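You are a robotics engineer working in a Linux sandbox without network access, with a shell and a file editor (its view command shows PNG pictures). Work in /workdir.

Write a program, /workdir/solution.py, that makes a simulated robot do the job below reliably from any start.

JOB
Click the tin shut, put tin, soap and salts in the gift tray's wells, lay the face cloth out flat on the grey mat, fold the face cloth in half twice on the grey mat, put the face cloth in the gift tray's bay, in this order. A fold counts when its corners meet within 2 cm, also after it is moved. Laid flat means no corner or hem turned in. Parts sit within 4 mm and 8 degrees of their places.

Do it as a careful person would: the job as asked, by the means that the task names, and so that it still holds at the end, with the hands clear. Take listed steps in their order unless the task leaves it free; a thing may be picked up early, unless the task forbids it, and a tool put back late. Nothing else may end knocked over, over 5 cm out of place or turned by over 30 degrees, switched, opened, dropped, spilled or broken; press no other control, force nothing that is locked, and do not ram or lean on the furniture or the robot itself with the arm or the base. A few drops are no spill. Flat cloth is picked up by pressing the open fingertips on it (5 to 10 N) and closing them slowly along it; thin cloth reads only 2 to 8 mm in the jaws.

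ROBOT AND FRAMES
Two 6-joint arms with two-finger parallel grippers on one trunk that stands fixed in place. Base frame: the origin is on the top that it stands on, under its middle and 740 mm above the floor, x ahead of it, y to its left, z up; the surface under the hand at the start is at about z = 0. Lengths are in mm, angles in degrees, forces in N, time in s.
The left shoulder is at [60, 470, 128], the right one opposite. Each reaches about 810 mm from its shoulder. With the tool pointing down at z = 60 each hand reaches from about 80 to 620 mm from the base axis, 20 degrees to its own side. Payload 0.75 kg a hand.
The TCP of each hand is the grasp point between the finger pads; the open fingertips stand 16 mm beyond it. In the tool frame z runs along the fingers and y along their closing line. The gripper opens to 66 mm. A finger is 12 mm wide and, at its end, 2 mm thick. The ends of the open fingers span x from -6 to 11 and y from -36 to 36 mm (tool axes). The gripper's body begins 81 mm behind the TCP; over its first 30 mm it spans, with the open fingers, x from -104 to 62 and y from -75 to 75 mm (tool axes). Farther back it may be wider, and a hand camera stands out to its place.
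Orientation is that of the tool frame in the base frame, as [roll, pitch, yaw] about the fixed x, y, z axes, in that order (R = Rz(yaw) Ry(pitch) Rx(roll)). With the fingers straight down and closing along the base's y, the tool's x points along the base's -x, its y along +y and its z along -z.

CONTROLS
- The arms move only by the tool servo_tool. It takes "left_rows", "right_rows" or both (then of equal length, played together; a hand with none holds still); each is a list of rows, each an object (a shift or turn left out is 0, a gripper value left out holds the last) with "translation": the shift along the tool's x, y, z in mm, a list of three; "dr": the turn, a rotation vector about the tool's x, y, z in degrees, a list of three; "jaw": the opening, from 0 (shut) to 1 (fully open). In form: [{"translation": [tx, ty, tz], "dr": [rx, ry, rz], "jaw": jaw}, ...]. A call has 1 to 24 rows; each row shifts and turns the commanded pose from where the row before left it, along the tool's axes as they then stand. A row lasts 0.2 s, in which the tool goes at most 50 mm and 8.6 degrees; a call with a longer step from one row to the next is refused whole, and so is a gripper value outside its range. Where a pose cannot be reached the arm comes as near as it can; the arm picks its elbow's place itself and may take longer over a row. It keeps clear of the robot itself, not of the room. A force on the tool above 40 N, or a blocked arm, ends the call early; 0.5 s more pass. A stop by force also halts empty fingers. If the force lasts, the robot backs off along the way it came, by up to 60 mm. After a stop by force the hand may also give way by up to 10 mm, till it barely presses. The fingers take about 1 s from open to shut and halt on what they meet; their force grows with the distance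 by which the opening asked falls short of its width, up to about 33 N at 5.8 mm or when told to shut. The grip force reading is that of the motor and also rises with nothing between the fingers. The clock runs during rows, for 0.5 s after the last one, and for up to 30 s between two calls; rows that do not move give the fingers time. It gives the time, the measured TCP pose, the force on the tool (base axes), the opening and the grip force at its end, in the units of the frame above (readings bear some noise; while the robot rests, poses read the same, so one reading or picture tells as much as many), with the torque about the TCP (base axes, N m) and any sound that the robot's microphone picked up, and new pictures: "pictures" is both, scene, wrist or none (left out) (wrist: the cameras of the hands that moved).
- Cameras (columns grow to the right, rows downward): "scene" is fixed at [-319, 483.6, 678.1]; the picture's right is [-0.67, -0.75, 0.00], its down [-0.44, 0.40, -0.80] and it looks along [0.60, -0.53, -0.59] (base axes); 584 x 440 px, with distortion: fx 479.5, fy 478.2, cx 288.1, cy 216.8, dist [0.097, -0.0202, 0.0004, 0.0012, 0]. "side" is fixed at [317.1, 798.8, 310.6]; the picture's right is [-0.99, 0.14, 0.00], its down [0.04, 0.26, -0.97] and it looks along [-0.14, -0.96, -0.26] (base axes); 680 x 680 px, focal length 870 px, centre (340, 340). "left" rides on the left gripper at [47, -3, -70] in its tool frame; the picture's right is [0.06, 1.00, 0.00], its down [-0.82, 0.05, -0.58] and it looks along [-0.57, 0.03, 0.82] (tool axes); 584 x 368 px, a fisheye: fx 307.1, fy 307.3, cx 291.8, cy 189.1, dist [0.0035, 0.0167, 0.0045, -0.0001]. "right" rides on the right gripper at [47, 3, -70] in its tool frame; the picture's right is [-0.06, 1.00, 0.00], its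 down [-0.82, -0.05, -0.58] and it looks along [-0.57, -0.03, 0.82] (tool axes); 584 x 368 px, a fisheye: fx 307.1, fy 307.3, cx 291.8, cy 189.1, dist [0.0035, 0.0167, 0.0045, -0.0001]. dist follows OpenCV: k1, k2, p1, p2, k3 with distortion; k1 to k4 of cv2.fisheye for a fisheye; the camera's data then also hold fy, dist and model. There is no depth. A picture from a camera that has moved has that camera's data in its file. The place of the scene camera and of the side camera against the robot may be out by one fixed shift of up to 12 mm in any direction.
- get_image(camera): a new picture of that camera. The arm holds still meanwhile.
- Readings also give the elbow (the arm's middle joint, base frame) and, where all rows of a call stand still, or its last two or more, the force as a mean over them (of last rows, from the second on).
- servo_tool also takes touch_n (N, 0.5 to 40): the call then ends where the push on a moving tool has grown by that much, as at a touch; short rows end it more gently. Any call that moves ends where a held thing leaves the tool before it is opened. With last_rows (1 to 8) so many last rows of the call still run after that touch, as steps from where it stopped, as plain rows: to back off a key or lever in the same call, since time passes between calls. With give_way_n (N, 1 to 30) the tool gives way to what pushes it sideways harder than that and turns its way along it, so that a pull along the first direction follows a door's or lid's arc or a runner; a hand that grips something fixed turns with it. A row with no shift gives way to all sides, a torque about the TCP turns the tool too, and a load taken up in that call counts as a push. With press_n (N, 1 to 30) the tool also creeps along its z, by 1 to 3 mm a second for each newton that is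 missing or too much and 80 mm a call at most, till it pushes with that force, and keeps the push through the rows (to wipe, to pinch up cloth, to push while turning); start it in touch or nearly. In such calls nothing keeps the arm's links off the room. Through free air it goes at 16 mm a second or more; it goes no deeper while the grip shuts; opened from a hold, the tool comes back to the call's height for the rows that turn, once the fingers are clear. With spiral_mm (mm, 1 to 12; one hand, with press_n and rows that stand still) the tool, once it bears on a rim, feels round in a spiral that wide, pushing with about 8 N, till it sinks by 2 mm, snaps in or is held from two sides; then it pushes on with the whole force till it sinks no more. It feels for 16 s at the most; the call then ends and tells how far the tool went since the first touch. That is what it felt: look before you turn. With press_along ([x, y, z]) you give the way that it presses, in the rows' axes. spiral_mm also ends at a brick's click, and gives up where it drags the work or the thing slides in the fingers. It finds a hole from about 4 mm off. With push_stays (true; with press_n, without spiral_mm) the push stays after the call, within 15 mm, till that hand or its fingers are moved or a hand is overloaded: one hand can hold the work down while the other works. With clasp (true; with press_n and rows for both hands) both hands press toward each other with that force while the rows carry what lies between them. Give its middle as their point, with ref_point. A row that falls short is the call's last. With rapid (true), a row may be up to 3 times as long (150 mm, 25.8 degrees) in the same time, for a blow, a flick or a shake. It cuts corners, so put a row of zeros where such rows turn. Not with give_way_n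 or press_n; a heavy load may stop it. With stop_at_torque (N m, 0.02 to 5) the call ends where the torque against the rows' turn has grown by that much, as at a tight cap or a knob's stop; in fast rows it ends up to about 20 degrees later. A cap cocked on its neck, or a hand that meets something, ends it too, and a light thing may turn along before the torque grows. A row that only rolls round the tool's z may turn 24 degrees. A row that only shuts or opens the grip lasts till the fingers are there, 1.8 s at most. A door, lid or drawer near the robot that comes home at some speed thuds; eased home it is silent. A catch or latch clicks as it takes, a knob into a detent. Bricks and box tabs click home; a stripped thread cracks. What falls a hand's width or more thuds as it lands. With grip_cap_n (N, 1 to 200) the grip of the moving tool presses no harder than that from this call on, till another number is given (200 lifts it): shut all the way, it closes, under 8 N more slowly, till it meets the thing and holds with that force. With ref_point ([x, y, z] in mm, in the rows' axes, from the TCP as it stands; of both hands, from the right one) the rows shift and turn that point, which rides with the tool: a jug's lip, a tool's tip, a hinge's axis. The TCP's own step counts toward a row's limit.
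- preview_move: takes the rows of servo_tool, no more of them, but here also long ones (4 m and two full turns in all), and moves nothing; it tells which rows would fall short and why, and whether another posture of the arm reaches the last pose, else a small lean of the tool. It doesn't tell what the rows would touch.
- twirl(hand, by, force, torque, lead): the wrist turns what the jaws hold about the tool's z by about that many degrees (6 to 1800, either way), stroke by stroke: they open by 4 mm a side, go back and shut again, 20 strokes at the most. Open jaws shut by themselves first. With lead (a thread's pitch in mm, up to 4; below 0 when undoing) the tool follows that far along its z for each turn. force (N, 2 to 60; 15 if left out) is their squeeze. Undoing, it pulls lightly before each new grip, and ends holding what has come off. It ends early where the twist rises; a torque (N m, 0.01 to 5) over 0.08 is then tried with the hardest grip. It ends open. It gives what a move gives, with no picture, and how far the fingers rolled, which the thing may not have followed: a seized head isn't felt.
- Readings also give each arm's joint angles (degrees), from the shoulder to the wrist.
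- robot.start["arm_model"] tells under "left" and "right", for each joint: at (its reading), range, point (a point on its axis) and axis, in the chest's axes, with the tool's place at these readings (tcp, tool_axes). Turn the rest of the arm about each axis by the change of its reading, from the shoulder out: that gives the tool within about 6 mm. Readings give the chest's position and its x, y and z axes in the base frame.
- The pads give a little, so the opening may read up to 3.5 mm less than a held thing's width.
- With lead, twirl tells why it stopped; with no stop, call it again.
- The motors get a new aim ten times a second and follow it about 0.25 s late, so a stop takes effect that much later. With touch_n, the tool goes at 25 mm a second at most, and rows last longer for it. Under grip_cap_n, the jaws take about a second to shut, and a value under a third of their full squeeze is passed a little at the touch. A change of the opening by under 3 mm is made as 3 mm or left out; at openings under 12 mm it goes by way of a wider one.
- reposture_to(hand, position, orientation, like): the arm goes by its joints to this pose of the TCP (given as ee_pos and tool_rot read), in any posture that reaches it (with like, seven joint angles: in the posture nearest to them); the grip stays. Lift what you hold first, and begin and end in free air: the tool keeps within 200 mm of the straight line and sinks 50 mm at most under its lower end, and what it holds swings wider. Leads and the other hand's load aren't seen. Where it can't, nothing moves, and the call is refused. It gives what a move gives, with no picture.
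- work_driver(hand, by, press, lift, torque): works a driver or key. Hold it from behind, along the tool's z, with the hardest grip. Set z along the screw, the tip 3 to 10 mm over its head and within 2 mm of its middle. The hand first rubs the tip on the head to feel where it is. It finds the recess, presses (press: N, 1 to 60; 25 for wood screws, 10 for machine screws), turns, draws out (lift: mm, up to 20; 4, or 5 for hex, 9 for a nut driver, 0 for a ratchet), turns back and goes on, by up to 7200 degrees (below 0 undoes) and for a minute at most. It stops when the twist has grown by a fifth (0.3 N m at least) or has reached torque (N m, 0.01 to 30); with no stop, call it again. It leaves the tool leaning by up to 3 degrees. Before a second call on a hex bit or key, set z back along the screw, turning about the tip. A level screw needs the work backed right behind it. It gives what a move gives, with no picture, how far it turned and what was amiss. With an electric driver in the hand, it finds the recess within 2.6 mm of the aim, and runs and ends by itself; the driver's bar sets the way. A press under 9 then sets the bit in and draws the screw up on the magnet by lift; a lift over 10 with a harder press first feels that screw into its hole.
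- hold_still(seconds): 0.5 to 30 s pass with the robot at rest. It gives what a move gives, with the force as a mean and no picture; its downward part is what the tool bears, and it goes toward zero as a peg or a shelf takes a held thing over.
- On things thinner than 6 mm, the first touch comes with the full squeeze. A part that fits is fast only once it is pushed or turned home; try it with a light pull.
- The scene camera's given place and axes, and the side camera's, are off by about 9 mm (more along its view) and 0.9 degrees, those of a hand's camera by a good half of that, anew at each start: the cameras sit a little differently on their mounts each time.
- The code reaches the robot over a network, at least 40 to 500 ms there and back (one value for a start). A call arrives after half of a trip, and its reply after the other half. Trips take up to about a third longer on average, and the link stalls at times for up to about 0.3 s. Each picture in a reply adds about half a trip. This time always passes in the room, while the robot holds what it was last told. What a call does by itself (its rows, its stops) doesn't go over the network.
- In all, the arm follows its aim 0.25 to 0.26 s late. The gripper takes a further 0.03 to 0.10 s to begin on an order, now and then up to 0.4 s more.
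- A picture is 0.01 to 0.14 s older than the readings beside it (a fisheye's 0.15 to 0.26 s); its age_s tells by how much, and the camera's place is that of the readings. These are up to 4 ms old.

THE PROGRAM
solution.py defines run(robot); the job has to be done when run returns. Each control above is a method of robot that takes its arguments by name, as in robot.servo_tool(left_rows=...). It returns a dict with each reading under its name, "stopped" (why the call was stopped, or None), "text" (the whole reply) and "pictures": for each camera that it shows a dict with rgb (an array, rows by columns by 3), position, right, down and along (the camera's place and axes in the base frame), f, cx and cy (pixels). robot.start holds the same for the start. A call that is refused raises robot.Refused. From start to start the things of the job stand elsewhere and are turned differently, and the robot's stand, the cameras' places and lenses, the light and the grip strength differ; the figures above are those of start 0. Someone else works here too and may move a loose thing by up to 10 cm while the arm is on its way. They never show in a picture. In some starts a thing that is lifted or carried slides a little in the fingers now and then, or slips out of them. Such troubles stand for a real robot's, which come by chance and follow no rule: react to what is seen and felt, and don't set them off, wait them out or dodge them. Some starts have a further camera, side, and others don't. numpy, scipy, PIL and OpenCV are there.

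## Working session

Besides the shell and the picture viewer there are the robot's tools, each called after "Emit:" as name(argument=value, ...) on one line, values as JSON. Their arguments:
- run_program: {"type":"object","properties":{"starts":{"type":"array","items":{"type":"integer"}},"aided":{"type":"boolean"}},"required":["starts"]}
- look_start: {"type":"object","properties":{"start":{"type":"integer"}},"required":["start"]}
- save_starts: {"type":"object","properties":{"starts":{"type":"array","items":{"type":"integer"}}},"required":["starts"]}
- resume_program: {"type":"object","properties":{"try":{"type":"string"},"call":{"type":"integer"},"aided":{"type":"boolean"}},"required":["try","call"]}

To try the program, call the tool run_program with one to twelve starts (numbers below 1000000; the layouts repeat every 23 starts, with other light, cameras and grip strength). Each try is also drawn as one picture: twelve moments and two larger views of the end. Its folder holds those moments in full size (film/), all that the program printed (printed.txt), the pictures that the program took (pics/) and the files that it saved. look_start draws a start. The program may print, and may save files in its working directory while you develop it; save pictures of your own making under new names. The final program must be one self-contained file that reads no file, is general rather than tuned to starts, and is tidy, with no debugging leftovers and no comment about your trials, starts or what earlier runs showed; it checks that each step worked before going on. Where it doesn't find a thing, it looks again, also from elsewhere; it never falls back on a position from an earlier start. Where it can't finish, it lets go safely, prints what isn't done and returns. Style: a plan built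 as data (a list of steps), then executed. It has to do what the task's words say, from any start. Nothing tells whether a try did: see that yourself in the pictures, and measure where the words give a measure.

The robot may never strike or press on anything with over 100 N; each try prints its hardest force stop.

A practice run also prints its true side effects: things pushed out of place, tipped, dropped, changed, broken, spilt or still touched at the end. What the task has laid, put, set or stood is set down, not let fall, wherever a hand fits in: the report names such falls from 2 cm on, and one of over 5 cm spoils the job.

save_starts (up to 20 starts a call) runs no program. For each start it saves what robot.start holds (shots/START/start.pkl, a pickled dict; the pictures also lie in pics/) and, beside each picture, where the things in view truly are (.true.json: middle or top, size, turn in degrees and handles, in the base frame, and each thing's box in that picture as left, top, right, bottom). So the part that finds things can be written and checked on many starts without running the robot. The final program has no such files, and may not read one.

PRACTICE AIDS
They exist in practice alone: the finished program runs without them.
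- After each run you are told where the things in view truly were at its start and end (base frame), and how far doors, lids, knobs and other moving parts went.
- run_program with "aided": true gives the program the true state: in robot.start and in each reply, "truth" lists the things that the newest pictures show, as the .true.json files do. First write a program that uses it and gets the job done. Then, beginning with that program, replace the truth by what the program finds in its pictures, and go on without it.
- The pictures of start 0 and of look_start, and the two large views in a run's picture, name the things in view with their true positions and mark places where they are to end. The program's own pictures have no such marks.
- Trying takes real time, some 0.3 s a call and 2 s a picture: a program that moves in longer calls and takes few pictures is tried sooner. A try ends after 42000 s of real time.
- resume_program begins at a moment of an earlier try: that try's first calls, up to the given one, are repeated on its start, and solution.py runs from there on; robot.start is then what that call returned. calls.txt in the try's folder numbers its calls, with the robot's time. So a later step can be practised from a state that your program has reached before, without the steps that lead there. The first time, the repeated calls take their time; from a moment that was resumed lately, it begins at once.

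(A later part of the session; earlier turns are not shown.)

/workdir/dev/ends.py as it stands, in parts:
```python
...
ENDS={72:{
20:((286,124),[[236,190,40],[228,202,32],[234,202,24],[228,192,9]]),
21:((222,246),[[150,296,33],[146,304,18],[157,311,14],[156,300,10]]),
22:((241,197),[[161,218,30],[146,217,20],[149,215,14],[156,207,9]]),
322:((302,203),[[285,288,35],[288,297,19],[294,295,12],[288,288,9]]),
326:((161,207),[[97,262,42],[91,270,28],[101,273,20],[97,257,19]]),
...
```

```bash
cd /workdir && cat dev/ends.py | tail -60; cat dev/t94.py; cat tmp/r73.py; cat dev/t95.py; cat dev/t96.py
```

```text
# unaided end states: start -> (cloth middle, own corners)
ENDS={72:{
20:((286,124),[[236,190,40],[228,202,32],[234,202,24],[228,192,9]]),
21:((222,246),[[150,296,33],[146,304,18],[157,311,14],[156,300,10]]),
22:((241,197),[[161,218,30],[146,217,20],[149,215,14],[156,207,9]]),
322:((302,203),[[285,288,35],[288,297,19],[294,295,12],[288,288,9]]),
326:((161,207),[[97,262,42],[91,270,28],[101,273,20],[97,257,19]]),
306:((259,223),[[197,281,30],[184,288,16],[194,291,12],[197,280,9]]),
308:((228,244),[[237,330,28],[245,338,20],[244,330,14],[236,328,10]]),
311:((183,190),[[117,246,30],[103,254,19],[113,256,15],[119,252,9]]),
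312:((272,161),[[187,184,31],[175,178,19],[182,189,17],[190,184,9]]),
316:((314,99),[[322,184,30],[329,195,21],[331,190,15],[322,187,9]]),
317:((349,188),[[296,254,32],[284,260,19],[296,264,17],[281,249,15]]),
327:((332,232),[[258,274,32],[245,279,21],[254,283,16],[250,265,13]]),
}}
ENDS[73]={346: ((293, 126), [[245, 198, 30], [244, 210, 18], [244, 200, 12], [244, 194, 9]]), 347: ((316, 218), [[233, 244, 29], [225, 252, 21], [230, 255, 15], [230, 241, 9]]), 348: ((208, 190), [[172, 266, 31], [155, 276, 19], [162, 273, 13], [155, 257, 10]]), 353: ((295, 8), [[212, 18, 45], [202, 21, 27], [206, 30, 21], [210, 16, 16]]), 355: ((261, 163), [[218, 237, 44], [216, 248, 34], [213, 241, 29], [220, 234, 15]]), 356: ((226, 135), [[221, 230, 27], [222, 233, 12], [238, 227, 15], [233, 218, 9]]), 359: ((334, 225), [[338, 311, 29], [330, 317, 13], [353, 314, 15], [344, 308, 9]]), 360: ((295, 41), [[307, 128, 32], [307, 138, 18], [315, 134, 14], [312, 127, 9]]), 361: ((218, 229), [[180, 305, 30], [177, 317, 17], [175, 308, 10], [182, 303, 9]]), 364: ((180, 237), [[104, 283, 31], [94, 285, 15], [98, 287, 10], [109, 279, 9]]), 351: ((230, 224), [[161, 279, 30], [156, 279, 16], [167, 291, 14], [166, 279, 11]]), 365: ((290, 129), [[228, 191, 27], [227, 204, 21], [229, 198, 14], [241, 192, 9]])}
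import numpy as np,sys
# start: tray x y yaw | tin x y | soap x y yaw | salts x y | corners
def judge(rows):
    for s,tray,tin,soap,salts,C in rows:
        a=np.radians(tray[2]); R=np.array([[np.cos(a),-np.sin(a)],[np.sin(a),np.cos(a)]])
        loc=lambda p:(np.array(p,float)[...,:2]-tray[:2])@R
        offs=[np.linalg.norm(loc(p)-w) for p,w in ((tin,(-67,106)),(soap,(7,106)),(salts,(76,106)))]
        C=np.array(C,float); D=np.linalg.norm(C[:,None,:2]-C[None,:,:2],axis=-1); D3=np.linalg.norm(C[:,None]-C[None],axis=-1)
        out=(np.abs(loc(C)-[0,-41])-[104,103]).max()
        print(s,'wells',np.round(offs,1),'soap turn',(soap[2]-tray[2]+90)%180-90,'| corners planar %.1f'%D.max(),'3d %.1f'%D3.max(),'to mean %.1f'%np.linalg.norm(C[:,:2]-C[:,:2].mean(0),axis=1).max(),'outside bay %.0f'%out)
if __name__=='__main__': judge([
(20,(245,132,90),(138,65),(138,141,90),(140,209),[[236,190,40],[228,202,32],[234,202,24],[228,192,9]]),
(21,(227,211,-171),(309,117),(237,106,-171),(167,95),[[150,296,33],[146,304,18],[157,311,14],[156,300,10]]),
(22,(257,166,-144),(374,120),(312,76,-144),(257,35),[[161,218,30],[146,217,20],[149,215,14],[156,207,9]]),
(322,(278,174,147),(277,49),(215,90,147),(157,126),[[285,288,35],[288,297,19],[294,295,12],[288,288,9]]),
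(326,(196,212,-86),(296,288),(302,214,-86),(307,145),[[97,262,42],[91,270,28],[101,273,20],[97,257,19]]),
(306,(253,185,-175),(328,85),(255,79,-175),(186,73),[[197,281,30],[184,288,16],[194,291,12],[197,280,9]]),
(308,(255,218,-136),(378,189),(324,138,-136),(275,90),[[237,330,28],[245,338,20],[244,330,14],[236,328,10]]),
(311,(223,211,-75),(309,303),(326,232,-75),(344,165),[[117,246,30],[103,254,19],[113,256,15],[119,252,9]]),
(312,(241,203,40),(122,243),(180,289,40),(232,333),[[187,184,31],[175,178,19],[182,189,17],[190,184,9]]),
(316,(289,83,137),(267,-40),(212,12,137),(161,58),[[322,184,30],[329,195,21],[331,190,15],[322,187,9]]),
(317,(310,191,91),(206,122),(203,194,91),(202,264),[[296,254,32],[284,260,19],[296,264,17],[281,249,15]]),
(327,(287,223,105),(202,132),(181,204,105),(166,270),[[258,274,32],[245,279,21],[254,283,16],[250,265,13]]),
])
R=[
(346,(256,136,88),(148,73),(149,146,88),(152,216),[[245,198,30],[244,210,18],[244,200,12],[244,194,9]],(293,126)),
(347,(286,260,31),(173,317),(238,355,32),(297,390),[[233,244,29],[225,252,21],[230,255,15],[230,241,9]],(316,218)),
(348,(250,194,-96),(363,251),(355,177,-96),(347,108),[[172,266,31],[155,276,19],[162,273,13],[155,257,10]],(208,190)),
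(353,(261,56,40),(141,95),(199,144,40),(252,186),[[212,18,45],[202,21,27],[206,30,21],[210,16,16]],(295,8)),
(355,(269,206,-8),(218,321),(290,311,-8),(360,299),[[218,237,44],[216,248,34],[213,241,29],[220,234,15]],(261,163)),
(356,(263,170,-39),(276,294),(333,248,-39),(388,206),[[221,230,27],[222,233,12],[238,227,15],[233,218,9]],(226,135)),
(359,(312,201,146),(308,76),(246,119,146),(189,157),[[338,311,29],[330,317,13],[353,314,15],[344,308,9]],(334,225)),
(360,(273,82,43),(151,114),(208,164,43),(257,212),[[307,128,32],[307,138,18],[315,134,14],[312,127,9]],(295,41)),
(361,(259,221,-102),(377,265),(362,193,-102),(347,126),[[180,305,30],[177,317,17],[175,308,10],[182,303,9]],(218,229)),
(364,(138,231,111),(65,130),(37,199,111),(12,263),[[104,283,31],[94,285,15],[98,287,10],[109,279,9]],(180,237)),
(351,(234,189,-172),(316,94),(240,83,-173),(172,75),[[161,279,30],[156,279,16],[167,291,14],[166,279,11]],(230,224)),
(365,(246,133,91),(141,65),(141,140,91),(139,208),[[228,191,27],[227,204,21],[229,198,14],[241,192,9]],(290,129)),
]
import sys; sys.path.insert(0,'dev')
from t94 import judge
judge([r[:6] for r in R])
open('dev/ends.py','a').write('ENDS[73]=%r\n'%{r[0]:(r[6],r[5]) for r in R})
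import sys,re,glob,numpy as np
exec(open('/workdir/dev/t48.py').read().split('import os')[0]); exec(open('/workdir/dev/ends.py').read())
B=[]
for d in sorted(glob.glob('/workdir/runs/071_*')):
    T=[l[1:].strip() for l in open(d+'/trace.txt') if l.startswith('!  free')]; B.append(four(T[-1])[1][:,:2])
n=len(B)
for r in map(int,sys.argv[1:]):
  for s,(m,C) in ENDS[r].items():
    C=np.array(C,float); o=C[:,:2].mean(0)-m; a=np.arctan2(o[1],o[0])-np.pi/4
    al=np.array([np.cos(a),np.sin(a)]); ac=np.array([al[1],-al[0]]); Q=(C[:,:2]-C[:,:2].mean(0))@np.array([al,ac]).T
    print('%4d %4.1f'%(s,np.linalg.norm(Q[:,None]-Q,axis=-1).max()),desc(Q)); B.append(Q)
B=np.array(B); print('71',desc(B[:n].mean(0))); print('un',desc(B[n:].mean(0)))
mx=lambda Q:np.linalg.norm(Q[...,:,None,:]-Q[...,None,:,:],axis=-1).max((-1,-2))
rng=np.random.default_rng(0); print('dp\\dt',*['%5d'%t for t in range(-4,7,2)])
for dp in range(-6,5,2):
    row=[]
    for dt in range(-4,7,2):
        s=np.zeros((300,len(B),4,2)); s[:,:,:2]=np.array([dp,dt])+rng.normal(0,1.5,(300,len(B),1,2))
        row.append('%5.0f'%(100*(mx(B+s+rng.normal(0,1,s.shape))<=20).mean()))
    print('%5d'%dp,*row)
import sys,itertools,io,contextlib
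with contextlib.redirect_stdout(io.StringIO()): exec(open('/workdir/dev/t95.py').read().split('mx=lambda')[0])
vec=lambda Q:np.r_[(Q[:2].mean(0)-Q[2:].mean(0)),(Q[0]-Q[1]),(Q[2]-Q[3])]
def cor(v): m,A,B=v[...,:2],v[...,2:4],v[...,4:]; return np.stack([m+A/2,m-A/2,B/2,-B/2],-2)
def mx(v): Q=cor(v); return np.linalg.norm(Q[:,:,None]-Q[:,None],axis=-1).max((1,2))
V=np.array([vec(b) for b in B]); M=[]
for d in sorted(glob.glob('/workdir/runs/071_*')):
    T=[l[1:].strip() for l in open(d+'/trace.txt') if l.startswith('!  wiped')]; M.append(vec(four(T[-1])[1][:,:2]))
M=np.array(M); print('bay',V.mean(0),V.std(0)); print('mat',M.mean(0),M.std(0)); print(np.round(np.corrcoef(V.T),1))
rng=np.random.default_rng(0); G=lambda X,k:rng.multivariate_normal(X.mean(0),np.cov(X.T)*k,20000)
b,m=G(V,1.0),G(M,1.2)
def ev(p,t,s,a,c):
    d=np.r_[p,t,s,a,s,c]; return (mx(b+d)<=20).mean(),(mx(m+d)<=20).mean()
print('now',ev(0,0,0,0,0))
res=sorted(((np.prod(ev(*k)),k) for k in itertools.product((-3,-1.5,0),(0,1.5,3),(-2,-1,0),(-4,-2,0),(-2,0,2))),reverse=True)
for r,k in res[:8]: print(k,'%.3f'%r,np.round(np.array(ev(*k))*100))
for k in [(0,2,0,0,0),(-1.5,2,0,0,0),(-1.5,2,-1,-1.2,-1.2),(-1.5,2,0,-2,0)]: print(k,np.round(np.array(ev(*k))*100))
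```

```bash
cd /workdir && cat >> dev/ends.py <<'E'
ENDS[75]={391:((293,202),[[289,289,29],[274,301,16],[293,297,16],[290,288,9]]),392:((301,122),[[240,186,28],[238,197,20],[243,192,14],[243,184,9]]),393:((311,219),[[224,247,28],[218,256,19],[222,239,11],[228,233,9]]),394:((207,196),[[157,268,30],[151,278,20],[158,274,13],[153,262,9]]),395:((153,198),[[90,266,30],[86,275,14],[94,269,9],[92,256,9]]),396:((332,228),[[261,281,28],[258,292,15],[263,288,10],[272,280,9]]),397:((233,228),[[165,284,28],[162,292,13],[167,289,9],[181,282,9]]),398:((250,221),[[183,275,30],[174,282,23],[179,285,17],[178,274,11]]),399:((291,17),[[299,105,35],[307,114,16],[313,105,12],[303,101,10]]),400:((235,239),[[145,253,29],[141,257,14],[151,268,12],[152,252,9]]),401:((270,167),[[228,234,31],[218,246,22],[220,243,14],[220,235,9]]),402:((234,133),[[232,220,33],[237,230,22],[242,227,14],[230,221,12]])}
E
python3 dev/t95.py 72 73 75; python3 dev/t96.py 72 73 75; for d in runs/075_*; do echo $d $(wc -c < $d/printed.txt); done; ls runs/075_start391 runs/075_start391/*/ | head -40
```

```text
  20 14.4 -11  10 | 11   5 | -1   1
  21 16.6  -8   3 | 11   2 | -5  -9
  22 15.0  -8  13 | 11  -1 |  5   4
 322 11.4  -9   3 |  9   1 | -2  -4
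 326 16.5  -8   6 | 16   5 |  1  -5
 306 15.3  -7  13 | 11  -3 | -1  -5
 308 13.5 -11   2 |  8   3 |  4  -3
 311 16.1  -9  13 |  4  -6 | -4  -6
 312 16.2  -1  13 |  8  -4 | -2  -7
 316 13.0 -12   4 |  9   3 | -0  -1
 317 21.2  -5  12 | 16  14 |  1   1
 327 18.4  -9  11 | 16   9 |  3   0
 346 16.0 -12   3 |  6  -1 |  7  -1
 347 14.0 -11   4 | 13   6 |  0  -1
 348 19.7  -6  19 | 17   3 |  7   3
 353 14.6  -8   6 | 14   5 | -2  -3
 355 14.6 -10   5 |  5  -9 |  5  -1
 356 18.6  -3   1 | 10  -3 | -4 -16
 359 23.2   2  10 | 11   1 | -9 -12
 360 12.1  -6   8 |  7  -4 | -4  -6
 361 14.9 -10   7 |  3  -8 |  5  -2
 364 16.2  -4   9 | 10  -9 |  2  -4
 351 16.3  -0   5 | 12   2 | -5  -8
 365 18.4 -13   2 |  5 -12 |  2  -8
 391 20.6   1  19 |  9  -4 | -5  -9
 392 13.9 -11   3 |  8  -0 |  3  -4
 393 25.1 -11   1 |  8  -2 | 15   4
 394 16.1  -9   8 | 13   3 |  5  -2
 395 19.9  -9   4 | 13   1 |  8  -5
 396 18.4 -11   2 |  9  -8 |  3  -8
 397 21.5  -8   3 |  8 -14 |  3 -10
 398 11.4  -8   8 | 11   2 | -1  -0
 399 14.0 -12   3 | 10   3 | -0  -8
 400 16.2  -6   1 | 14   8 |  0 -10
 401 15.6 -10  12 |  8  -2 |  2   3
 402 13.4 -11   4 | 13   4 | -0  -2
71 -10   3 | 11   0 |  3  -4
un  -8   7 | 10  -0 |  1  -4
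dp\dt    -4    -2     0     2     4     6
   -6    64    72    78    80    80    77
   -4    69    77    83    87    87    86
   -2    69    79    85    89    90    88
    0    65    76    83    87    89    88
    2    58    68    76    81    84    84
    4    46    56    64    71    74    75
bay [ 1.5 -4.1 -8.4  5.9 10.3 -0.2] [4.4 4.6 3.6 4.8 3.5 5.6]
mat [ -1.9   1.6 -12.    4.1   6.9   8.8] [2.2 3.4 2.2 2.7 2.3 3.4]
[[ 1.   0.5 -0.5 -0.2 -0.  -0.1]
 [ 0.5  1.  -0.4  0.3 -0.   0.2]
 [-0.5 -0.4  1.   0.5  0.3  0. ]
 [-0.2  0.3  0.5  1.   0.1  0. ]
 [-0.  -0.   0.3  0.1  1.   0.6]
 [-0.1  0.2  0.   0.   0.6  1. ]]
now (np.float64(0.85455), np.float64(0.9621))
(-1.5, 3, -1, -2, -2) 0.890 [93. 96.]
(-1.5, 1.5, -1, -2, -2) 0.887 [91. 97.]
(-1.5, 3, 0, -2, -2) 0.887 [92. 96.]
(-1.5, 3, -1, -4, -2) 0.887 [92. 96.]
(-1.5, 3, 0, -4, -2) 0.885 [92. 96.]
(-1.5, 1.5, -1, -4, -2) 0.885 [91. 97.]
(-1.5, 1.5, 0, -2, -2) 0.884 [91. 97.]
(-1.5, 1.5, 0, -4, -2) 0.882 [91. 97.]
(0, 2, 0, 0, 0) [89. 95.]
(-1.5, 2, 0, 0, 0) [90. 94.]
(-1.5, 2, -1, -1.2, -1.2) [92. 96.]
(-1.5, 2, 0, -2, 0) [91. 95.]
runs/075_start391 0
runs/075_start392 0
runs/075_start393 0
runs/075_start394 0
runs/075_start395 0
runs/075_start396 0
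runs/075_start397 0
runs/075_start398 0
runs/075_start399 0
runs/075_start400 0
runs/075_start401 0
runs/075_start402 0
runs/075_start391:
calls.txt
film
film.png
pics
printed.txt
solution.py

runs/075_start391/film/:
00_0s.png
01_31s.png
02_57s.png
03_81s.png
04_103s.png
05_132s.png
06_169s.png
07_217s.png
08_278s.png
09_327s.png
10_409s.png
11_497s.png

runs/075_start391/pics/:
000_left.json
000_left.png
000_right.json
000_right.png
000_scene.json
000_scene.png
000_side.json
000_side.png
002_left.json
002_left.png
004_left.json
004_left.png
005_left.json
005_left.png
007_left.json
007_left.png
008_left.json
```

```bash
cd /workdir && wc src/*; cat src/i_folder.py
```

```text
   291   1329  11444 src/a_base.py
    86    496   4402 src/b_rig.py
   229   1401  11398 src/c_edges.py
   250   1506  12903 src/d_world.py
   181   1021   9271 src/e_cloth_view.py
   149    897   7472 src/f_parts_view.py
   395   2311  20309 src/g_packer.py
   298   2048  16985 src/h_hands.py
   311   1889  16671 src/i_folder.py
    60    293   2653 src/z_plan.py
  2250  13191 113508 total


# ---------------------------------------------------------------- laying out, folding and packing the cloth

class Folder:
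    """The steps with the face cloth."""

    SKEW, OVER_RIGHT, OVER_LEFT, ASIDE = 7.8, 5.5, -2.5, -3.4
    NEAR_X, LEFT_Y = 150.0, -44.0
    BITE, PRESS = 19, 13
    LIFTING = ((2, 40), (0, 97), (-20, 159), (-45, 212))
    LAYING = ((133, 204), (133, 146), (119, 115), (80, 75), (40, 35), (14, 9), (0, 0))

    def __init__(self, world, packer):
        self.world, self.packer, self.hands = world, packer, Hands(world)
        self.left, self.right = world.arms
        self.goal = self.view = None
        self.folds = 0

    # ------------------------------------------------------------ room on the mat

    def tray_edge(self):
        """How far to the right the tray reaches."""
        return carry(self.world.tray, raised(box_corners((0, 0), TRAY_SIZE), 0))[:, 1].min()

    def make_room(self):
        """Choose the cloth's place on the mat, and slide the tray off it if need be."""
        mat, slack = self.world.mat[:2, 3], (np.array(MAT_SIZE) - CLOTH_SIDE) / 2 - 14
        beside = self.tray_edge() - CLOTH_SIDE / 2 - 18
        self.goal = np.clip([215, beside if -186 < beside < -150 else -150], mat - slack, mat + slack)
        lack = self.goal[1] - beside
        if lack > 3:
            self.packer.slide_tray(self.world.tray[:2, 3] + [0, lack + 25])

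    # ------------------------------------------------------------ seeing

    def find(self, point=None, height=CLOTH_HEIGHT, scale=1.0, first=None):
        """Look at the cloth where it is expected, else all over the table."""
        spots = [(self.right, self.goal + offset) for offset in ([80, -280], [0, 0], [220, -100], [120, -450])]
        spots += [(self.left, self.world.tray[:2, 3]), (self.left, np.array([400.0, 150.0]))]
        for arm, spot in ([] if point is None else [(first or self.right, point)]) + spots:
            self.view = self.hands.view(arm, spot, height, scale)
            if self.view is not None:
                return self.view
            scale = 1.0
        raise Trouble("the face cloth could not be found")

    def lies_flat(self):
        sheet = self.view.sheet
        print("!  sheet %.2f" % (self.view.area / CLOTH_SIDE ** 2), sheet.sides.round(), "%.1f" % sheet.misfit, self.view.whole, tell(self))  # DEBUG
        return self.view.open.mean() > 0.93 and sheet.misfit < 13 and np.abs(sheet.sides - CLOTH_SIDE).max() < 12

    def lies_as_strip(self):
        strip = self.view.sheet
        print("!  strip", strip.sides.round(), "%.1f" % strip.misfit)  # DEBUG
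        return strip.misfit < 24 and 115 < strip.size[0] < 165 and 260 < strip.size[1] < 310

    def lies_as_square(self):
        square = self.view.sheet
        print("!  square", square.sides.round(), "%.1f" % square.misfit)  # DEBUG
        return square.misfit < 28 and 110 < square.size.min() and square.size.max() < 170

    def lies_in_bay(self):
        outline = carry(inverse(self.world.tray), raised(self.view.outline, 0))
        return np.percentile(outside_box(outline, BAY_CENTRE, BAY_SIZE), 95) < 6

    def next_action(self):
        """Look at the cloth afresh and tell which action its state calls for."""
        self.find(None if self.view is None else self.view.middle, LAYER * 2 ** self.folds - 3)
        if self.folds == 2 and self.lies_in_bay():
            return self.packer.put_tray_back
        if outside_box(carry(inverse(self.world.tray), raised(self.view.middle, 0)), (0, 0), TRAY_SIZE) < 0:
            raise Trouble("the face cloth lies across the gift tray")
        if self.folds and self.lies_as_square():
            self.folds = 2
            return self.pack
        if self.folds and self.lies_as_strip():
            return self.fold_twice
        return self.lay_flat

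    def clean_corners(self):
        corners = [corner for corner in self.view.corners() if corner.flaw < 6]
        print("   corners", [(c.point.round(), round(c.inward), round(float(c.flaw), 1)) for c in corners])  # DEBUG
        return corners

    def left_reaches(self, corner):
        return self.hands.leaned(self.left, stance(corner.inside(24), 0, -90), most=30) is not None

    def overhang(self, sheet):
        return outside_box(carry(inverse(self.world.mat), raised(sheet.corners, 0)), (0, 0), MAT_SIZE).max()

    # ------------------------------------------------------------ laying out

    def draw_out(self):
        """Draw the heap by its best corner to the far left of the mat."""
        end = np.array([425.0, min(max(self.goal[1] + 115, -25), self.tray_edge() - 30)])
        corners = self.clean_corners()
        if corners:
            start = min(corners, key=lambda corner: corner.flaw + norm(corner.point - end) / 40).inside(22)
        else:
            start = self.view.front(unit(end - self.view.middle), 18)
        self.hands.slide({self.right: (start, end)})
        self.find(end + unit(start - end) * 150)

    def swing_round(self):
        """Draw the corner that is to lie near and left toward its place, which frees the corner next to it."""
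        end = np.array([190.0, self.goal[1] + 115])
        start = min(self.clean_corners(), key=lambda corner: norm(corner.point - end)).inside(22)
        print("!  swing", start.round(), end.round())  # DEBUG
        self.hands.slide({self.right: (start, end)})
        self.find(self.goal + [60, -20])

    def near_hem(self):
        """Two neighbouring corners, left and right, by which both hands can draw the cloth to its place."""
        pairs = [(a, b) for a, b in product(self.clean_corners(), repeat=2)
                 if 200 < norm(a.point - b.point) < 295 and 62 < bearing(a.point - b.point) < 150
                 and (self.view.middle - a.point) @ across(b.point - a.point) > 0 and self.left_reaches(a)]
        return min(pairs, default=None,
                   key=lambda pair: pair[0].flaw + pair[1].flaw + abs(bearing(pair[0].point - pair[1].point) - 90) / 3)

    def spread(self, hem):
        """Draw the hem taut and square to the mat, then toward the robot."""
        starts = [corner.inside(24) for corner in hem]
        ends = np.array([102.0, self.goal[1]]) + [[0, 133], [0, -128]]
        x = max(min(start[0] for start in starts) - 10, ends[0][0])
        self.hands.slide({arm: (start, np.array([x, end[1]]), end)
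                          for arm, start, end in zip((self.left, self.right), starts, ends)})
        self.find(self.goal)

    def free_run(self, start, way, most):
        """How far a fingertip can draw the cloth that way before it nears the tray, the robot or the wall."""
        for length in range(0, int(most), 5):
            point = start + way * (length + 5)
            if (point[0] > 530 and way[0] > 0 or point[0] < (110 if point[1] > -130 else 40) and way[0] < 0
                    or point[1] > self.tray_edge() - 28 and way[1] > 0 or point[1] < -580 and way[1] < 0
                    or not 175 < norm(point - self.right.base) < 660):
                return length
        return most

    def draw(self, way, length):
        start = self.view.front(way, 18)
        shift = way * self.free_run(start, way, length)
        print("!  draw", start.round(), shift.round())  # DEBUG
        self.hands.slide({self.right: (start, start + shift)})
        self.find(self.view.middle + shift)

    def move_by(self, shift):
        """Draw the flat cloth by a shift, or by as much of it as there is room for."""
        def gain(way):
            wanted = max(shift @ way, 0)
            return wanted ** 2 - (wanted - min(self.free_run(self.view.front(way, 18), way, wanted), wanted)) ** 2

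        way = max((heading(bearing(shift) + more) for more in sorted(range(-60, 61, 15), key=abs)), key=gain)
        self.draw(way, shift @ way + 8)

    def unroll(self):
        """Draw the cloth away from what is turned under, which rolls out behind it."""
        square = self.view.full_square()
        rim = np.vstack([line_edge(a, b, 10)[:, :2] for a, b in zip(square, np.roll(square, -1, 0))] + [square])
        lack = np.maximum(outside_polygon(rim, self.view.outline), 0.1)
        way = -unit(lack ** 2 @ (rim - square.mean(0)))
        length = 2 * lack.max() + 90
        short = length - self.free_run(self.view.front(way, 18), way, length)
        if short > 30:
            self.draw(-way, short)
        self.draw(way, length)

    def lay_flat(self):
        self.folds = 0
        self.find()
        for share in (0.8, 0.45, 0.45, 0.35):
            if self.view.area > share * CLOTH_SIDE ** 2:
                return self.smooth()
            self.draw_out()
        raise Trouble("the face cloth would not open")

    def smooth(self):
        spread = False
        for attempt in range(8):
            if self.lies_flat():
                sheet = self.view.sheet
                shift, askew = self.goal - sheet.middle, abs(bearing(sheet.ahead))
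                print("!  place", shift.round(), round(askew), round(self.overhang(sheet)))  # DEBUG
                if askew < 11 and np.all(np.abs(shift) < [32, 22]) and self.overhang(sheet) < 3 * attempt + 2:
                    return
                if askew < 7:
                    self.move_by(shift)
                elif shift[0] < -45 and self.left_reaches(sheet.corner(2)):
                    self.spread((sheet.corner(2), sheet.corner(3)))
                else:
                    self.move_by(shift + [90, 0])
            elif self.near_hem() and not spread:
                self.spread(self.near_hem())
                spread = True
            elif attempt == 0 and self.clean_corners():
                self.swing_round()
            else:
                self.unroll()
        raise Trouble("the face cloth would not lie flat")

    # ------------------------------------------------------------ folding

    def fold_once(self):
        """Turn the far hem over toward the robot, askew by what the second fold will take back."""
        sheet = self.view.sheet
        far_right, far_left, near_left, near_right = sheet.corners
        side = unit(near_left - near_right)
        way, twist = across(side), math.degrees((self.OVER_LEFT - self.OVER_RIGHT) / CLOTH_SIDE)
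        bias = side * self.SKEW - way * 0.06 * (sheet.middle[1] + 146)
        hems = [Hem(arm, corners, lying, 25, 1, bias + way * over, twist) for arm, corners, lying, over in (
            (self.left, (far_left, far_right), (near_left, near_right), self.OVER_LEFT),
            (self.right, (far_right, far_left), (near_right, near_left), self.OVER_RIGHT))]
        self.hands.turn_over(hems, self.NEAR_X - min(near_left[0], near_right[0]) - Hem.DRAG)
        self.folds = 1
        self.find(hems[0].lying - side * 140 - way * 70, 2 * LAYER - 3, 0.8)
        if not self.lies_as_strip():
            raise Trouble("the first fold's corners do not meet")

    def line_up(self):
        """Draw the strip to the right, where the hand that folds it has room to lean clear of the mast and the tray."""
        strip = self.view.sheet
        left_y = max(self.LEFT_Y, self.world.mat[1, 3] - MAT_SIZE[1] / 2 + 205)
        shift = np.array([0, left_y - strip.corners[1:3, 1].mean()])
        if shift[1] < -16:
            start = self.view.front(unit(shift), 30)
            self.hands.slide({self.right: (start, start + shift)}, height=2 * LAYER + 3)
            self.find(strip.middle + shift, 2 * LAYER - 3, 0.8)
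            print("!  lined", shift.round(), (self.view.middle - strip.middle).round(), tell(self))  # DEBUG
            if not self.lies_as_strip():
                raise Trouble("the first fold has come apart")

    def fold_twice(self):
        """Turn the strip's right end over onto its left end, so that the first fold comes to lie on itself."""
        self.line_up()
        strip = self.view.sheet
        far_right, far_left, near_left, near_right = strip.corners
        aside = self.ASIDE + np.clip(strip.sides[1] - strip.sides[3], -8, 8)
        hem = Hem(self.right, (near_right, far_right), (near_left, far_left), 50, 2, strip.ahead * aside,
                  length=strip.size[1])
        self.hands.turn_over([hem], min(near_left[1] + 70 - self.tray_edge(), near_right[1] + 335, 50))
        self.folds = 2
        self.hands.wipe(hem)
        self.find(hem.lying + (hem.along - hem.way) * 70, 3 * LAYER, 0.65)
        if not self.lies_as_square():
            raise Trouble("the second fold's corners do not meet")

    # ------------------------------------------------------------ packing

    def corner_grip(self, square):
        """A pose that pinches an open edge beside the four corners, and the way from there into the cloth."""
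        corner, arm = square.corners[2], self.left
        legs = unit(square.corners[[1, 3]] - corner)
        for side, tilt, flip in product((1, 0), sorted(range(-28, 29, 4), key=abs), (0, 180)):
            along, inward = legs[side], legs[1 - side]
            point = corner + along * 31 + inward * self.BITE
            pose = swung(stance(point, 0, arm.facing(point, bearing(along) + flip), along * tilt), inward * 13)
            if all(self.hands.fits(arm, shifted(pose, up=up)) for up in (0, 60)):
                return pose, inward
        raise Trouble("the folded face cloth is out of reach")

    def way_into_bay(self, grip, diagonal, middle):
        """A path that lays the hanging cloth along a diagonal of the bay; `middle` is from the grip."""
        tray, choices = self.world.tray, []
        for quarter in range(4):
            spin = bearing(tray[:, 0]) + 45 + 90 * quarter - bearing(diagonal)
            turned = turn([0, 0, spin])[:2, :2]
            point = carry(tray, raised(BAY_CENTRE, 0))[:2] - turned @ middle
            end = stance(point, BAY_FLOOR + 13, self.left.facing(point, grip[3] + spin), turned @ grip[4:])
            wished = [shifted(end, turned @ diagonal * run, rise) for run, rise in self.LAYING]
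            path = [self.hands.leaned(self.left, pose, most=21) for pose in wished]
            if all(pose is not None for pose in path):
                choices.append((abs(end[3] - grip[3]) + 8 * norm(np.subtract(path, wished)[:, 4:]).max(), path))
        if not choices:
            raise Trouble("the bay is out of reach")
        return min(choices, key=lambda choice: choice[0])[1]

    def pack(self):
        """Take the folded cloth by its four corners, so that they stay together, and lay it in the bay."""
        hands, arm, square = self.hands, self.left, self.view.sheet
        self.packer.find_tray()
        corner, diagonal = square.corners[2], unit(square.middle - square.corners[2])
        grip, inward = self.corner_grip(square)
        path = self.way_into_bay(grip, diagonal, square.middle - grip[:2] - inward * 15)
        self.world.park(self.right)
        self.world.travel(arm, shifted(grip, up=60), jaw=FULL_GAP, rest=2, pictures="wrist")
        seen = hands.close_view(arm, 2.5 * LAYER).corner_near(corner, unit(square.corners[[1, 3]] - corner) * 70)
        print("!  stack", grip.round(), None if seen is None else (seen - corner).round(1), uv(self, across(square.ahead), seen))  # DEBUG
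        if seen is None:
            raise Trouble("the folded face cloth is not where it was")
        grip = shifted(grip, seen - corner)
        hands.pinch({arm: grip}, 14, self.PRESS, FULL_GAP)
        print("!  took", arm.gap, (arm.pose() - grip)[:3].round(), tell(self))  # DEBUG
        hands.carry({arm: [hands.reach(arm, shifted(grip, diagonal * run, rise)) for run, rise in self.LIFTING]}, 90)
        print("!  hang", arm.gap, tell(self), path[0].round(), path[-1].round())  # DEBUG
        self.world.travel(arm, path[0], height=212, speed=120)
        hands.carry({arm: path[1:]}, 90)
        print("!  laid", arm.gap, tell(self))  # DEBUG
        hands.rig.stay([arm], 5, jaw=FULL_GAP)
        hands.rise([arm])
        T = turn([0, 0, path[-1][3] - grip[3]])[:2, :2]  # DEBUG
        print("!  free", tell(self, T @ across(square.ahead)))  # DEBUG
        self.find(carry(self.world.tray, raised(BAY_CENTRE, 0))[:2], BAY_FLOOR + 3 * LAYER, 0.65, arm)
        print("!  bay", tell(self, T @ across(square.ahead)), (carry(inverse(self.world.tray), raised(self.view.middle, 0))[:2] - BAY_CENTRE).round())  # DEBUG
        if not self.lies_in_bay():
            raise Trouble("the face cloth does not lie in the bay")

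    def inspect(self):
        if not self.lies_as_square():
            self.find(self.view.middle, BAY_FLOOR + 3 * LAYER, 0.8, self.left)
            if not self.lies_as_square():
                raise Trouble("the face cloth's corners have come apart")
```

```bash
cd /workdir && cat src/h_hands.py
```

```text
# ---------------------------------------------------------------- cloth moves

class Hem:
    """One hand's part in a fold. It takes the hem `inset` from a corner, one finger beyond the hem, and turns it
    over till that corner lies `bias` off the lying one. Both come with their neighbours along their hems."""

    DEPTH, GAP, DRAG, RISE, LEAN, OPEN = 46.0, 60.0, 25.0, 85.0, 45, 40.0
    FLAP, EDGE, SKIM = {1: (0.2, 53.0), 2: (0.15, 39.0)}, {1: 3.0, 2: 15.0}, 3.0

    def __init__(self, arm, corners, lying, inset, layers, bias=(0.0, 0.0), twist=0.0, length=CLOTH_SIDE):
        self.arm, self.inset, self.layers, self.bias, self.length = arm, inset, layers, bias, length
        self.corner, self.along = corners[0], unit(corners[1] - corners[0])
        self.lying, self.lying_along = lying[0], unit(lying[1] - lying[0])
        self.side = np.sign(across(self.along) @ (self.lying - self.corner))
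        self.way = across(self.along) * self.side
        self.twist = twist + wrap(bearing(self.lying_along) - bearing(self.along))
        self.tilt = self.end_tilt = self.lean = 0.0
        self.taut = None

    def upright(self):
        point = self.corner + self.along * self.inset + self.way * (self.DEPTH - self.GAP / 2)
        yaw = bearing(self.along if self.layers == 1 else -self.along)
        return stance(point, 0, self.arm.facing(point, yaw), self.along * self.tilt)

    def grip(self, height=0.0):
        """The pose for the pinch, leaning so that one finger meets the cloth as the other meets the mat."""
        back = -self.along * height * math.tan(math.radians(self.tilt))
        return swung(shifted(self.upright(), back, height), self.way * (2 + 2.5 * self.layers))

    def drawn(self, draw):
        return shifted(self.upright(), -self.way * draw, LAYER * self.layers + 6)

    def follow(self, corner):
        """Take the lying corner where it is seen. A strip that one hand draws has swung about that hand."""
        if self.layers > 1:
            swing = (self.lying - corner) @ self.along / ((corner - self.taut[:2]) @ self.way)
            self.twist += self.side * math.degrees(swing)
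        self.lying = corner

    def end(self):
        """Where to let go. The flap in the jaws grows with what the taut cloth lacks of its length."""
        flap = np.polyval(self.FLAP[self.layers], self.length - (self.lying - self.taut[:2]) @ self.way)
        along = heading(bearing(self.along) + self.twist)
        point = self.lying + self.bias + along * self.inset - across(along) * self.side * flap
        height = LAYER * (self.layers + 1) + self.OPEN / 2 * math.sin(math.radians(self.lean))
        return stance(point, height, self.taut[3] + self.twist, along * self.end_tilt)

    def arc(self, tenths):
        """Poses along the way over. At the top the fingers keep out of the camera's line to the lying corner;
        then they come to lean so that the flap falls forward."""
        end, aside = self.end(), -self.along * (4 + self.end_tilt / 2) * (self.layers > 1)
        return [swung(self.taut + (end - self.taut) * (1 - math.cos(angle)) / 2
                      + np.r_[0, 0, self.RISE, 0, aside] * math.sin(angle),
                      -self.way * self.lean * np.clip(angle - math.pi / 2, 0, 1))
                for angle in np.multiply(tenths, math.pi / 10)]

    def release(self):
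        """The poses by which the open fingers draw out from under the flap."""
        end = self.arc([10])[0]
        out = end - np.r_[50 * tool_frame(end)[:3, 2], 0, 0, 0]
        return [out, swung(shifted(out, up=30), self.way * self.lean)]

    def wipe(self):
        """The poses by which shut fingertips sweep over the flap, just above it, to push out what stands in a ridge."""
        along, end = heading(bearing(self.along) + self.twist), self.end()
        point = self.lying + self.bias + along * 25
        return [np.r_[point - across(along) * self.side * back, 2 * LAYER * self.layers + up, end[3:]]
                for back, up in ((85, 35), (85, self.SKIM + 5), (80, self.SKIM), (10, self.SKIM), (10, 40))]

    def trial(self, changes):
        other = copy.copy(self)
        vars(other).update(changes)
        return other

    def first_poses(self, draw):
        return [shifted(self.drawn(draw), up=35), self.drawn(draw), self.grip(), self.grip(60)]

    def last_poses(self):
        return self.release() + self.arc((10, 9, 8, 6, 4, 2)) + self.wipe()[::3] * (self.layers > 1)

    def after(self, draw):
        """The hem as it should be after that draw."""
        return self.trial({"taut": self.drawn(draw), "lying": self.lying - self.way * (draw + self.DRAG)})


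class Hands:
    """The ways of looking at, sliding, pinching and laying cloth."""

    VIEWS = ((470, 150, -20), (520, -150, -20), (520, 90, -20), (540, -90, -20), (540, 0, -20))
    STARTS = [{"tilt": tilt} for tilt in sorted(range(-36, 37, 4), key=abs)]
    ENDS = [{"lean": lean, "end_tilt": tilt}
            for lean in range(Hem.LEAN, -1, -5) for tilt in sorted(range(-24, 25, 4), key=abs)]

    def __init__(self, world):
        self.world, self.rig = world, world.rig
        self.left, self.right = world.arms

    def glance(self, arm, point, distance, twist, tilt, height):
        """The cloth in two pictures from one pose, the fingers open and shut, each filling in the other."""
        self.world.park(self.left if arm is self.right else self.right)
        camera = self.world.look(arm, point, distance, twist, tilt, 25)
        if camera is None:
            return None
        self.rig.stay([arm], 6, jaw=0, pictures="wrist")
        shut = self.world.camera(arm)
        darker = cv2.GaussianBlur(brightness(camera.rgb) - brightness(shut.rgb), (0, 0), 1.5) > 30
        hidden = ndimage.binary_dilation(ndimage.binary_opening(darker, iterations=2), iterations=4)
        shut.rgb = np.where(hidden[..., None], camera.rgb, shut.rgb)
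        return ClothView(shut, height)

    def view(self, arm, point, height=CLOTH_HEIGHT, scale=1.0):
        """The most complete view that can be had of the cloth near a point; None if it does not show."""
        best = None
        for distance, twist, tilt in self.VIEWS:
            view = self.glance(arm, point, distance * scale, twist, tilt, height)
            if view is None or view.area < 3000:
                if best is None and view is not None:
                    return None
                continue
            print("   view", view.middle, "area %.2f" % (view.area / CLOTH_SIDE ** 2), "open %.2f" % view.open.mean())  # DEBUG
            best = view if best is None or view.open.mean() > best.open.mean() else best
            if view.whole:
                break
            point = view.middle
        return best

    def fits(self, arm, pose, room=20):
        return self.world.headroom(pose) > 0.3 * room and self.world.can_stand(arm, pose, room)

    def leaned(self, arm, pose, axis=None, most=45):
        """The pose with the least added lean that suits the arm, along `axis` if given; None if there is none."""
        ways = [heading(arm.outward(pose) + more) for more in (0, 45, -45, 90, -90, 135, -135, 180)]
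        for lean in range(0, most + 1, 3):
            for way in (ways if axis is None else [axis, -axis])[:None if lean else 1]:
                candidate = pose + np.r_[0, 0, 0, 0, way * lean]
                if self.fits(arm, candidate):
                    return candidate
        return None

    def reach(self, arm, pose, axis=None):
        found = self.leaned(arm, pose, axis)
        if found is None:
            print("! unreachable", arm.side, pose)  # DEBUG
            raise Trouble("the face cloth is out of the " + arm.side + " hand's reach")
        return found

    def come_down(self, poses, gap, height):
        """Bring the fingertips from above to `height` over their poses."""
        if len(poses) == 1:
            self.world.park(self.left if self.right in poses else self.right)
        return all(self.world.travel(arm, self.reach(arm, shifted(pose, up=60)), jaw=gap, rest=0)
                   for arm, pose in sorted(poses.items(), key=lambda item: item[0] is self.left)) and all(
            self.rig.move({arm: [shifted(pose, up=up)] for arm, pose in poses.items()}, speed=70, rest=0)
            for up in (height + 8, height))

    def rise(self, arms):
        paths = {}
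        for arm in arms:
            above = shifted(arm.goal, up=50)
            suited = self.leaned(arm, above) if self.fits(arm, arm.goal) else None
            paths[arm] = [above if suited is None else suited]
        self.rig.move(paths, speed=120, rest=0)

    def slide(self, strokes, force=4.0, height=9):
        """Press shut fingertips on the cloth and draw it along; `strokes` gives each arm's line of points."""
        for apart in (8, 16, 24, 32):
            paths = {}
            for arm, points in strokes.items():
                side = 1 if arm is self.right else -1
                poses = [stance(point, 0, 90 * side, (-6, apart * side)) if len(strokes) > 1
                         else stance(point, 0, arm.outward(np.mean(points, 0))) for point in points]
                paths[arm] = np.array([self.reach(arm, pose) for pose in poses])
            if len(paths) == 1 or min(room_between(*poses) for poses in zip(*paths.values())) > 15:
                break
        else:
            raise Trouble("the hands have no room side by side")
        if self.come_down({arm: path[0] for arm, path in paths.items()}, 0, height):
            run = np.r_[0, np.cumsum(np.max([norm(np.diff(path[:, :2], axis=0)) for path in paths.values()], 0) + 1)]
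            marks = np.r_[np.linspace(0, run[-1], int(np.clip(run[-1] / 18, 3, 16)) + 1)[1:], run[-1]]
            self.rig.play({arm: [None] * 7 + [shifted(np.array([np.interp(mark, run, values) for values in path.T]),
                                                      up=height) for mark in marks]
                           for arm, path in paths.items()}, press_n=force)
        self.rise(strokes)

    def pinch(self, grips, height, force, gap):
        """Press the open fingertips down from `height` over their poses and close them slowly."""
        down = np.mean([-tool_frame(pose)[2, :3] for pose in grips.values()], 0)
        if all(self.rig.move({arm: [shifted(pose, up=up)] for arm, pose in grips.items()}, speed=70, rest=0)
               for up in (height + 9, height)):
            for still in (7, 3, 3):
                gaps = {arm: min(arm.gap, gap) * np.r_[np.ones(still), 2 / 3, 1 / 3, 0] for arm in grips}
                if self.rig.stay(grips, still + 4, jaw=gaps, press_n=force, press_along=unit(down).tolist()):
                    break
        if not self.holds(grips):
            raise Trouble("the face cloth was not caught")

    def holds(self, arms):
        return all(2.5 < arm.gap < 30 and arm.grip > 2 for arm in arms)

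    def carry(self, paths, speed, **options):
        arrived = self.rig.move(paths, speed=speed, **options)
        if not self.holds(paths):
            raise Trouble("the face cloth slipped from the fingers")
        if not arrived:
            raise Trouble("the hand was held up on its way with the face cloth")

    def suit(self, hems, options, poses):
        """Give each hem one of the earliest options whose poses suit its arm and keep the hands apart."""
        fitting = []
        for hem in hems:
            trials = ((rank, option, poses(hem.trial(option))) for rank, option in enumerate(options))
            suited = (trial for trial in trials if all(self.fits(hem.arm, pose) for pose in trial[2]))
            fitting.append(list(islice(suited, 6)))
        for choice in sorted(product(*fitting), key=lambda choice: sum(rank ** 2 for rank, _, _ in choice)):
            if len(hems) == 1 or min(map(room_between, choice[0][2], choice[1][2])) > 35:
                for hem, (_, option, _) in zip(hems, choice):
                    vars(hem).update(option)
                return True
        return False

    def lay_out_moves(self, hems, draw):
        """Tilt the hands as little, and lean them at the end as far, as may be; the draw, cut short if need be."""
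        for draw in np.r_[np.arange(draw, 10, -12), 10]:
            if (self.suit(hems, self.STARTS, lambda hem: hem.first_poses(draw))
                    and self.suit(hems, self.ENDS, lambda hem: hem.after(draw).last_poses())):
                return draw
        raise Trouble("there is no room to fold the face cloth")

    def close_view(self, arm, height):
        """The cloth in the newest picture, from close by; what is dark beyond and between the fingertips is shadow."""
        camera = self.world.camera(arm)
        tips = camera.pixels(carry(arm.true_tool(), TIP + np.outer([-1, 1], [0, arm.gap / 2, 0])))
        rows, columns = np.indices(camera.rgb.shape[:2])
        between = np.abs(columns - tips[:, 0].mean()) < np.ptp(tips[:, 0]) / 2 - 15
        return ClothView(camera, height, between | (rows < tips[:, 1].min() - 20))

    def sight_corner(self, hem, corner, legs):
        found = self.close_view(hem.arm, Hem.EDGE[hem.layers]).corner_near(corner, legs)
        print("!  corner", None if found is None else (found - corner).round(1))  # DEBUG
        return found

    def aim(self, hems):
        """From the top of the arc, see where the lying corners are; a cloth that has swung round lands askew."""
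        seen = [self.sight_corner(hem, hem.lying, (hem.lying_along * 90, -hem.way * 70)) for hem in hems]
        if all(corner is not None for corner in seen):
            swing = (seen[0] - hems[0].lying - seen[-1] + hems[-1].lying) @ hems[0].way
            for hem in hems:
                hem.bias = hem.bias - hems[0].along * 0.36 * np.clip(swing, -14, 14)
        for hem, corner in zip(hems, seen):
            if corner is not None:
                hem.follow(corner)
        if not all(self.fits(hem.arm, pose, 8) for hem in hems for pose in hem.last_poses()):
            self.suit(hems, self.ENDS, Hem.last_poses)
            print("!  resuit", [(h.lean, h.end_tilt) for h in hems])  # DEBUG

    def turn_over(self, hems, draw):
        """Pinch the hems, draw the cloth taut, carry them over onto the lying corners and let the flaps fall."""
        rig, arms, thickness = self.rig, [hem.arm for hem in hems], LAYER * hems[0].layers
        draw = self.lay_out_moves(hems, draw)
        print("!  plan", round(draw), [(h.tilt, h.lean, h.end_tilt) for h in hems], uv(self, hems[0].way, hems[0].lying))  # DEBUG
        if self.left not in arms:
            self.world.park(self.left)
        for hem in hems[::-1]:
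            self.world.travel(hem.arm, hem.grip(60), jaw=Hem.GAP, rest=0)
        rig.move({hem.arm: [hem.grip(45)] for hem in hems}, speed=70, rest=2, pictures="wrist")
        for hem in hems:
            hem.corner = self.sight_corner(hem, hem.corner, (hem.along * 90, hem.way * 60))
            if hem.corner is None:
                raise Trouble("the face cloth is not where it was")
        self.pinch({hem.arm: hem.grip() for hem in hems}, thickness + 3, 6, Hem.GAP)
        print("!  took", [arm.gap for arm in arms], [(hem.arm.pose() - hem.grip())[:3].round() for hem in hems], uv(self, hems[0].way, hems[0].lying))  # DEBUG
        closer = (hems[-1].grip() - hems[0].grip() - arms[-1].pose() + arms[0].pose())[:2] @ hems[0].along
        for hem in hems:
            hem.inset += closer / 2
        self.carry({hem.arm: [hem.drawn(3), hem.drawn(draw)] for hem in hems}, 70)
        for hem in hems:
            hem.taut = np.r_[hem.arm.pose()[:3], hem.arm.goal[3:]]
            hem.lying = hem.lying - hem.way * (draw + Hem.DRAG)
        print("!  taut", [hem.taut[:3].round(1) for hem in hems], uv(self, hems[0].way, hems[0].lying))  # DEBUG
        self.carry({hem.arm: hem.arc(range(1, 6)) for hem in hems}, 90, rest=2, pictures="wrist")
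        self.aim(hems)
        print("!  apex", ["%.1f" % (hem.length - (hem.lying - hem.taut[:2]) @ hem.way) for hem in hems], uv(self, hems[0].way, hems[0].lying))  # DEBUG
        self.carry({hem.arm: hem.arc(range(6, 10)) for hem in hems}, 80, rest=0)
        self.carry({hem.arm: hem.arc([10]) for hem in hems}, 60)
        print("!  down", [(arm.pose() - arm.goal)[:3].round() for arm in arms], uv(self, hems[0].way, hems[0].lying))  # DEBUG
        rig.stay(arms, 3, jaw=Hem.OPEN)
        print("!  open", uv(self, hems[0].way, hems[0].lying))  # DEBUG
        rig.move({hem.arm: hem.release() for hem in hems}, speed=70, rest=2, pictures="wrist")
        print("!  done", uv(self, hems[0].way, hems[0].lying), tell(self, hems[0].way))  # DEBUG

    def wipe(self, hem):
        poses = hem.wipe()
        self.rig.go(hem.arm, *poses[:2], speed=80, jaw=0)
        self.rig.go(hem.arm, *poses[2:4], speed=50)
        self.rig.go(hem.arm, poses[4], speed=80, rest=4, jaw=FULL_GAP, pictures="wrist")
        print("!  wiped", uv(self, hem.way, hem.lying), tell(self, hem.way))  # DEBUG
```

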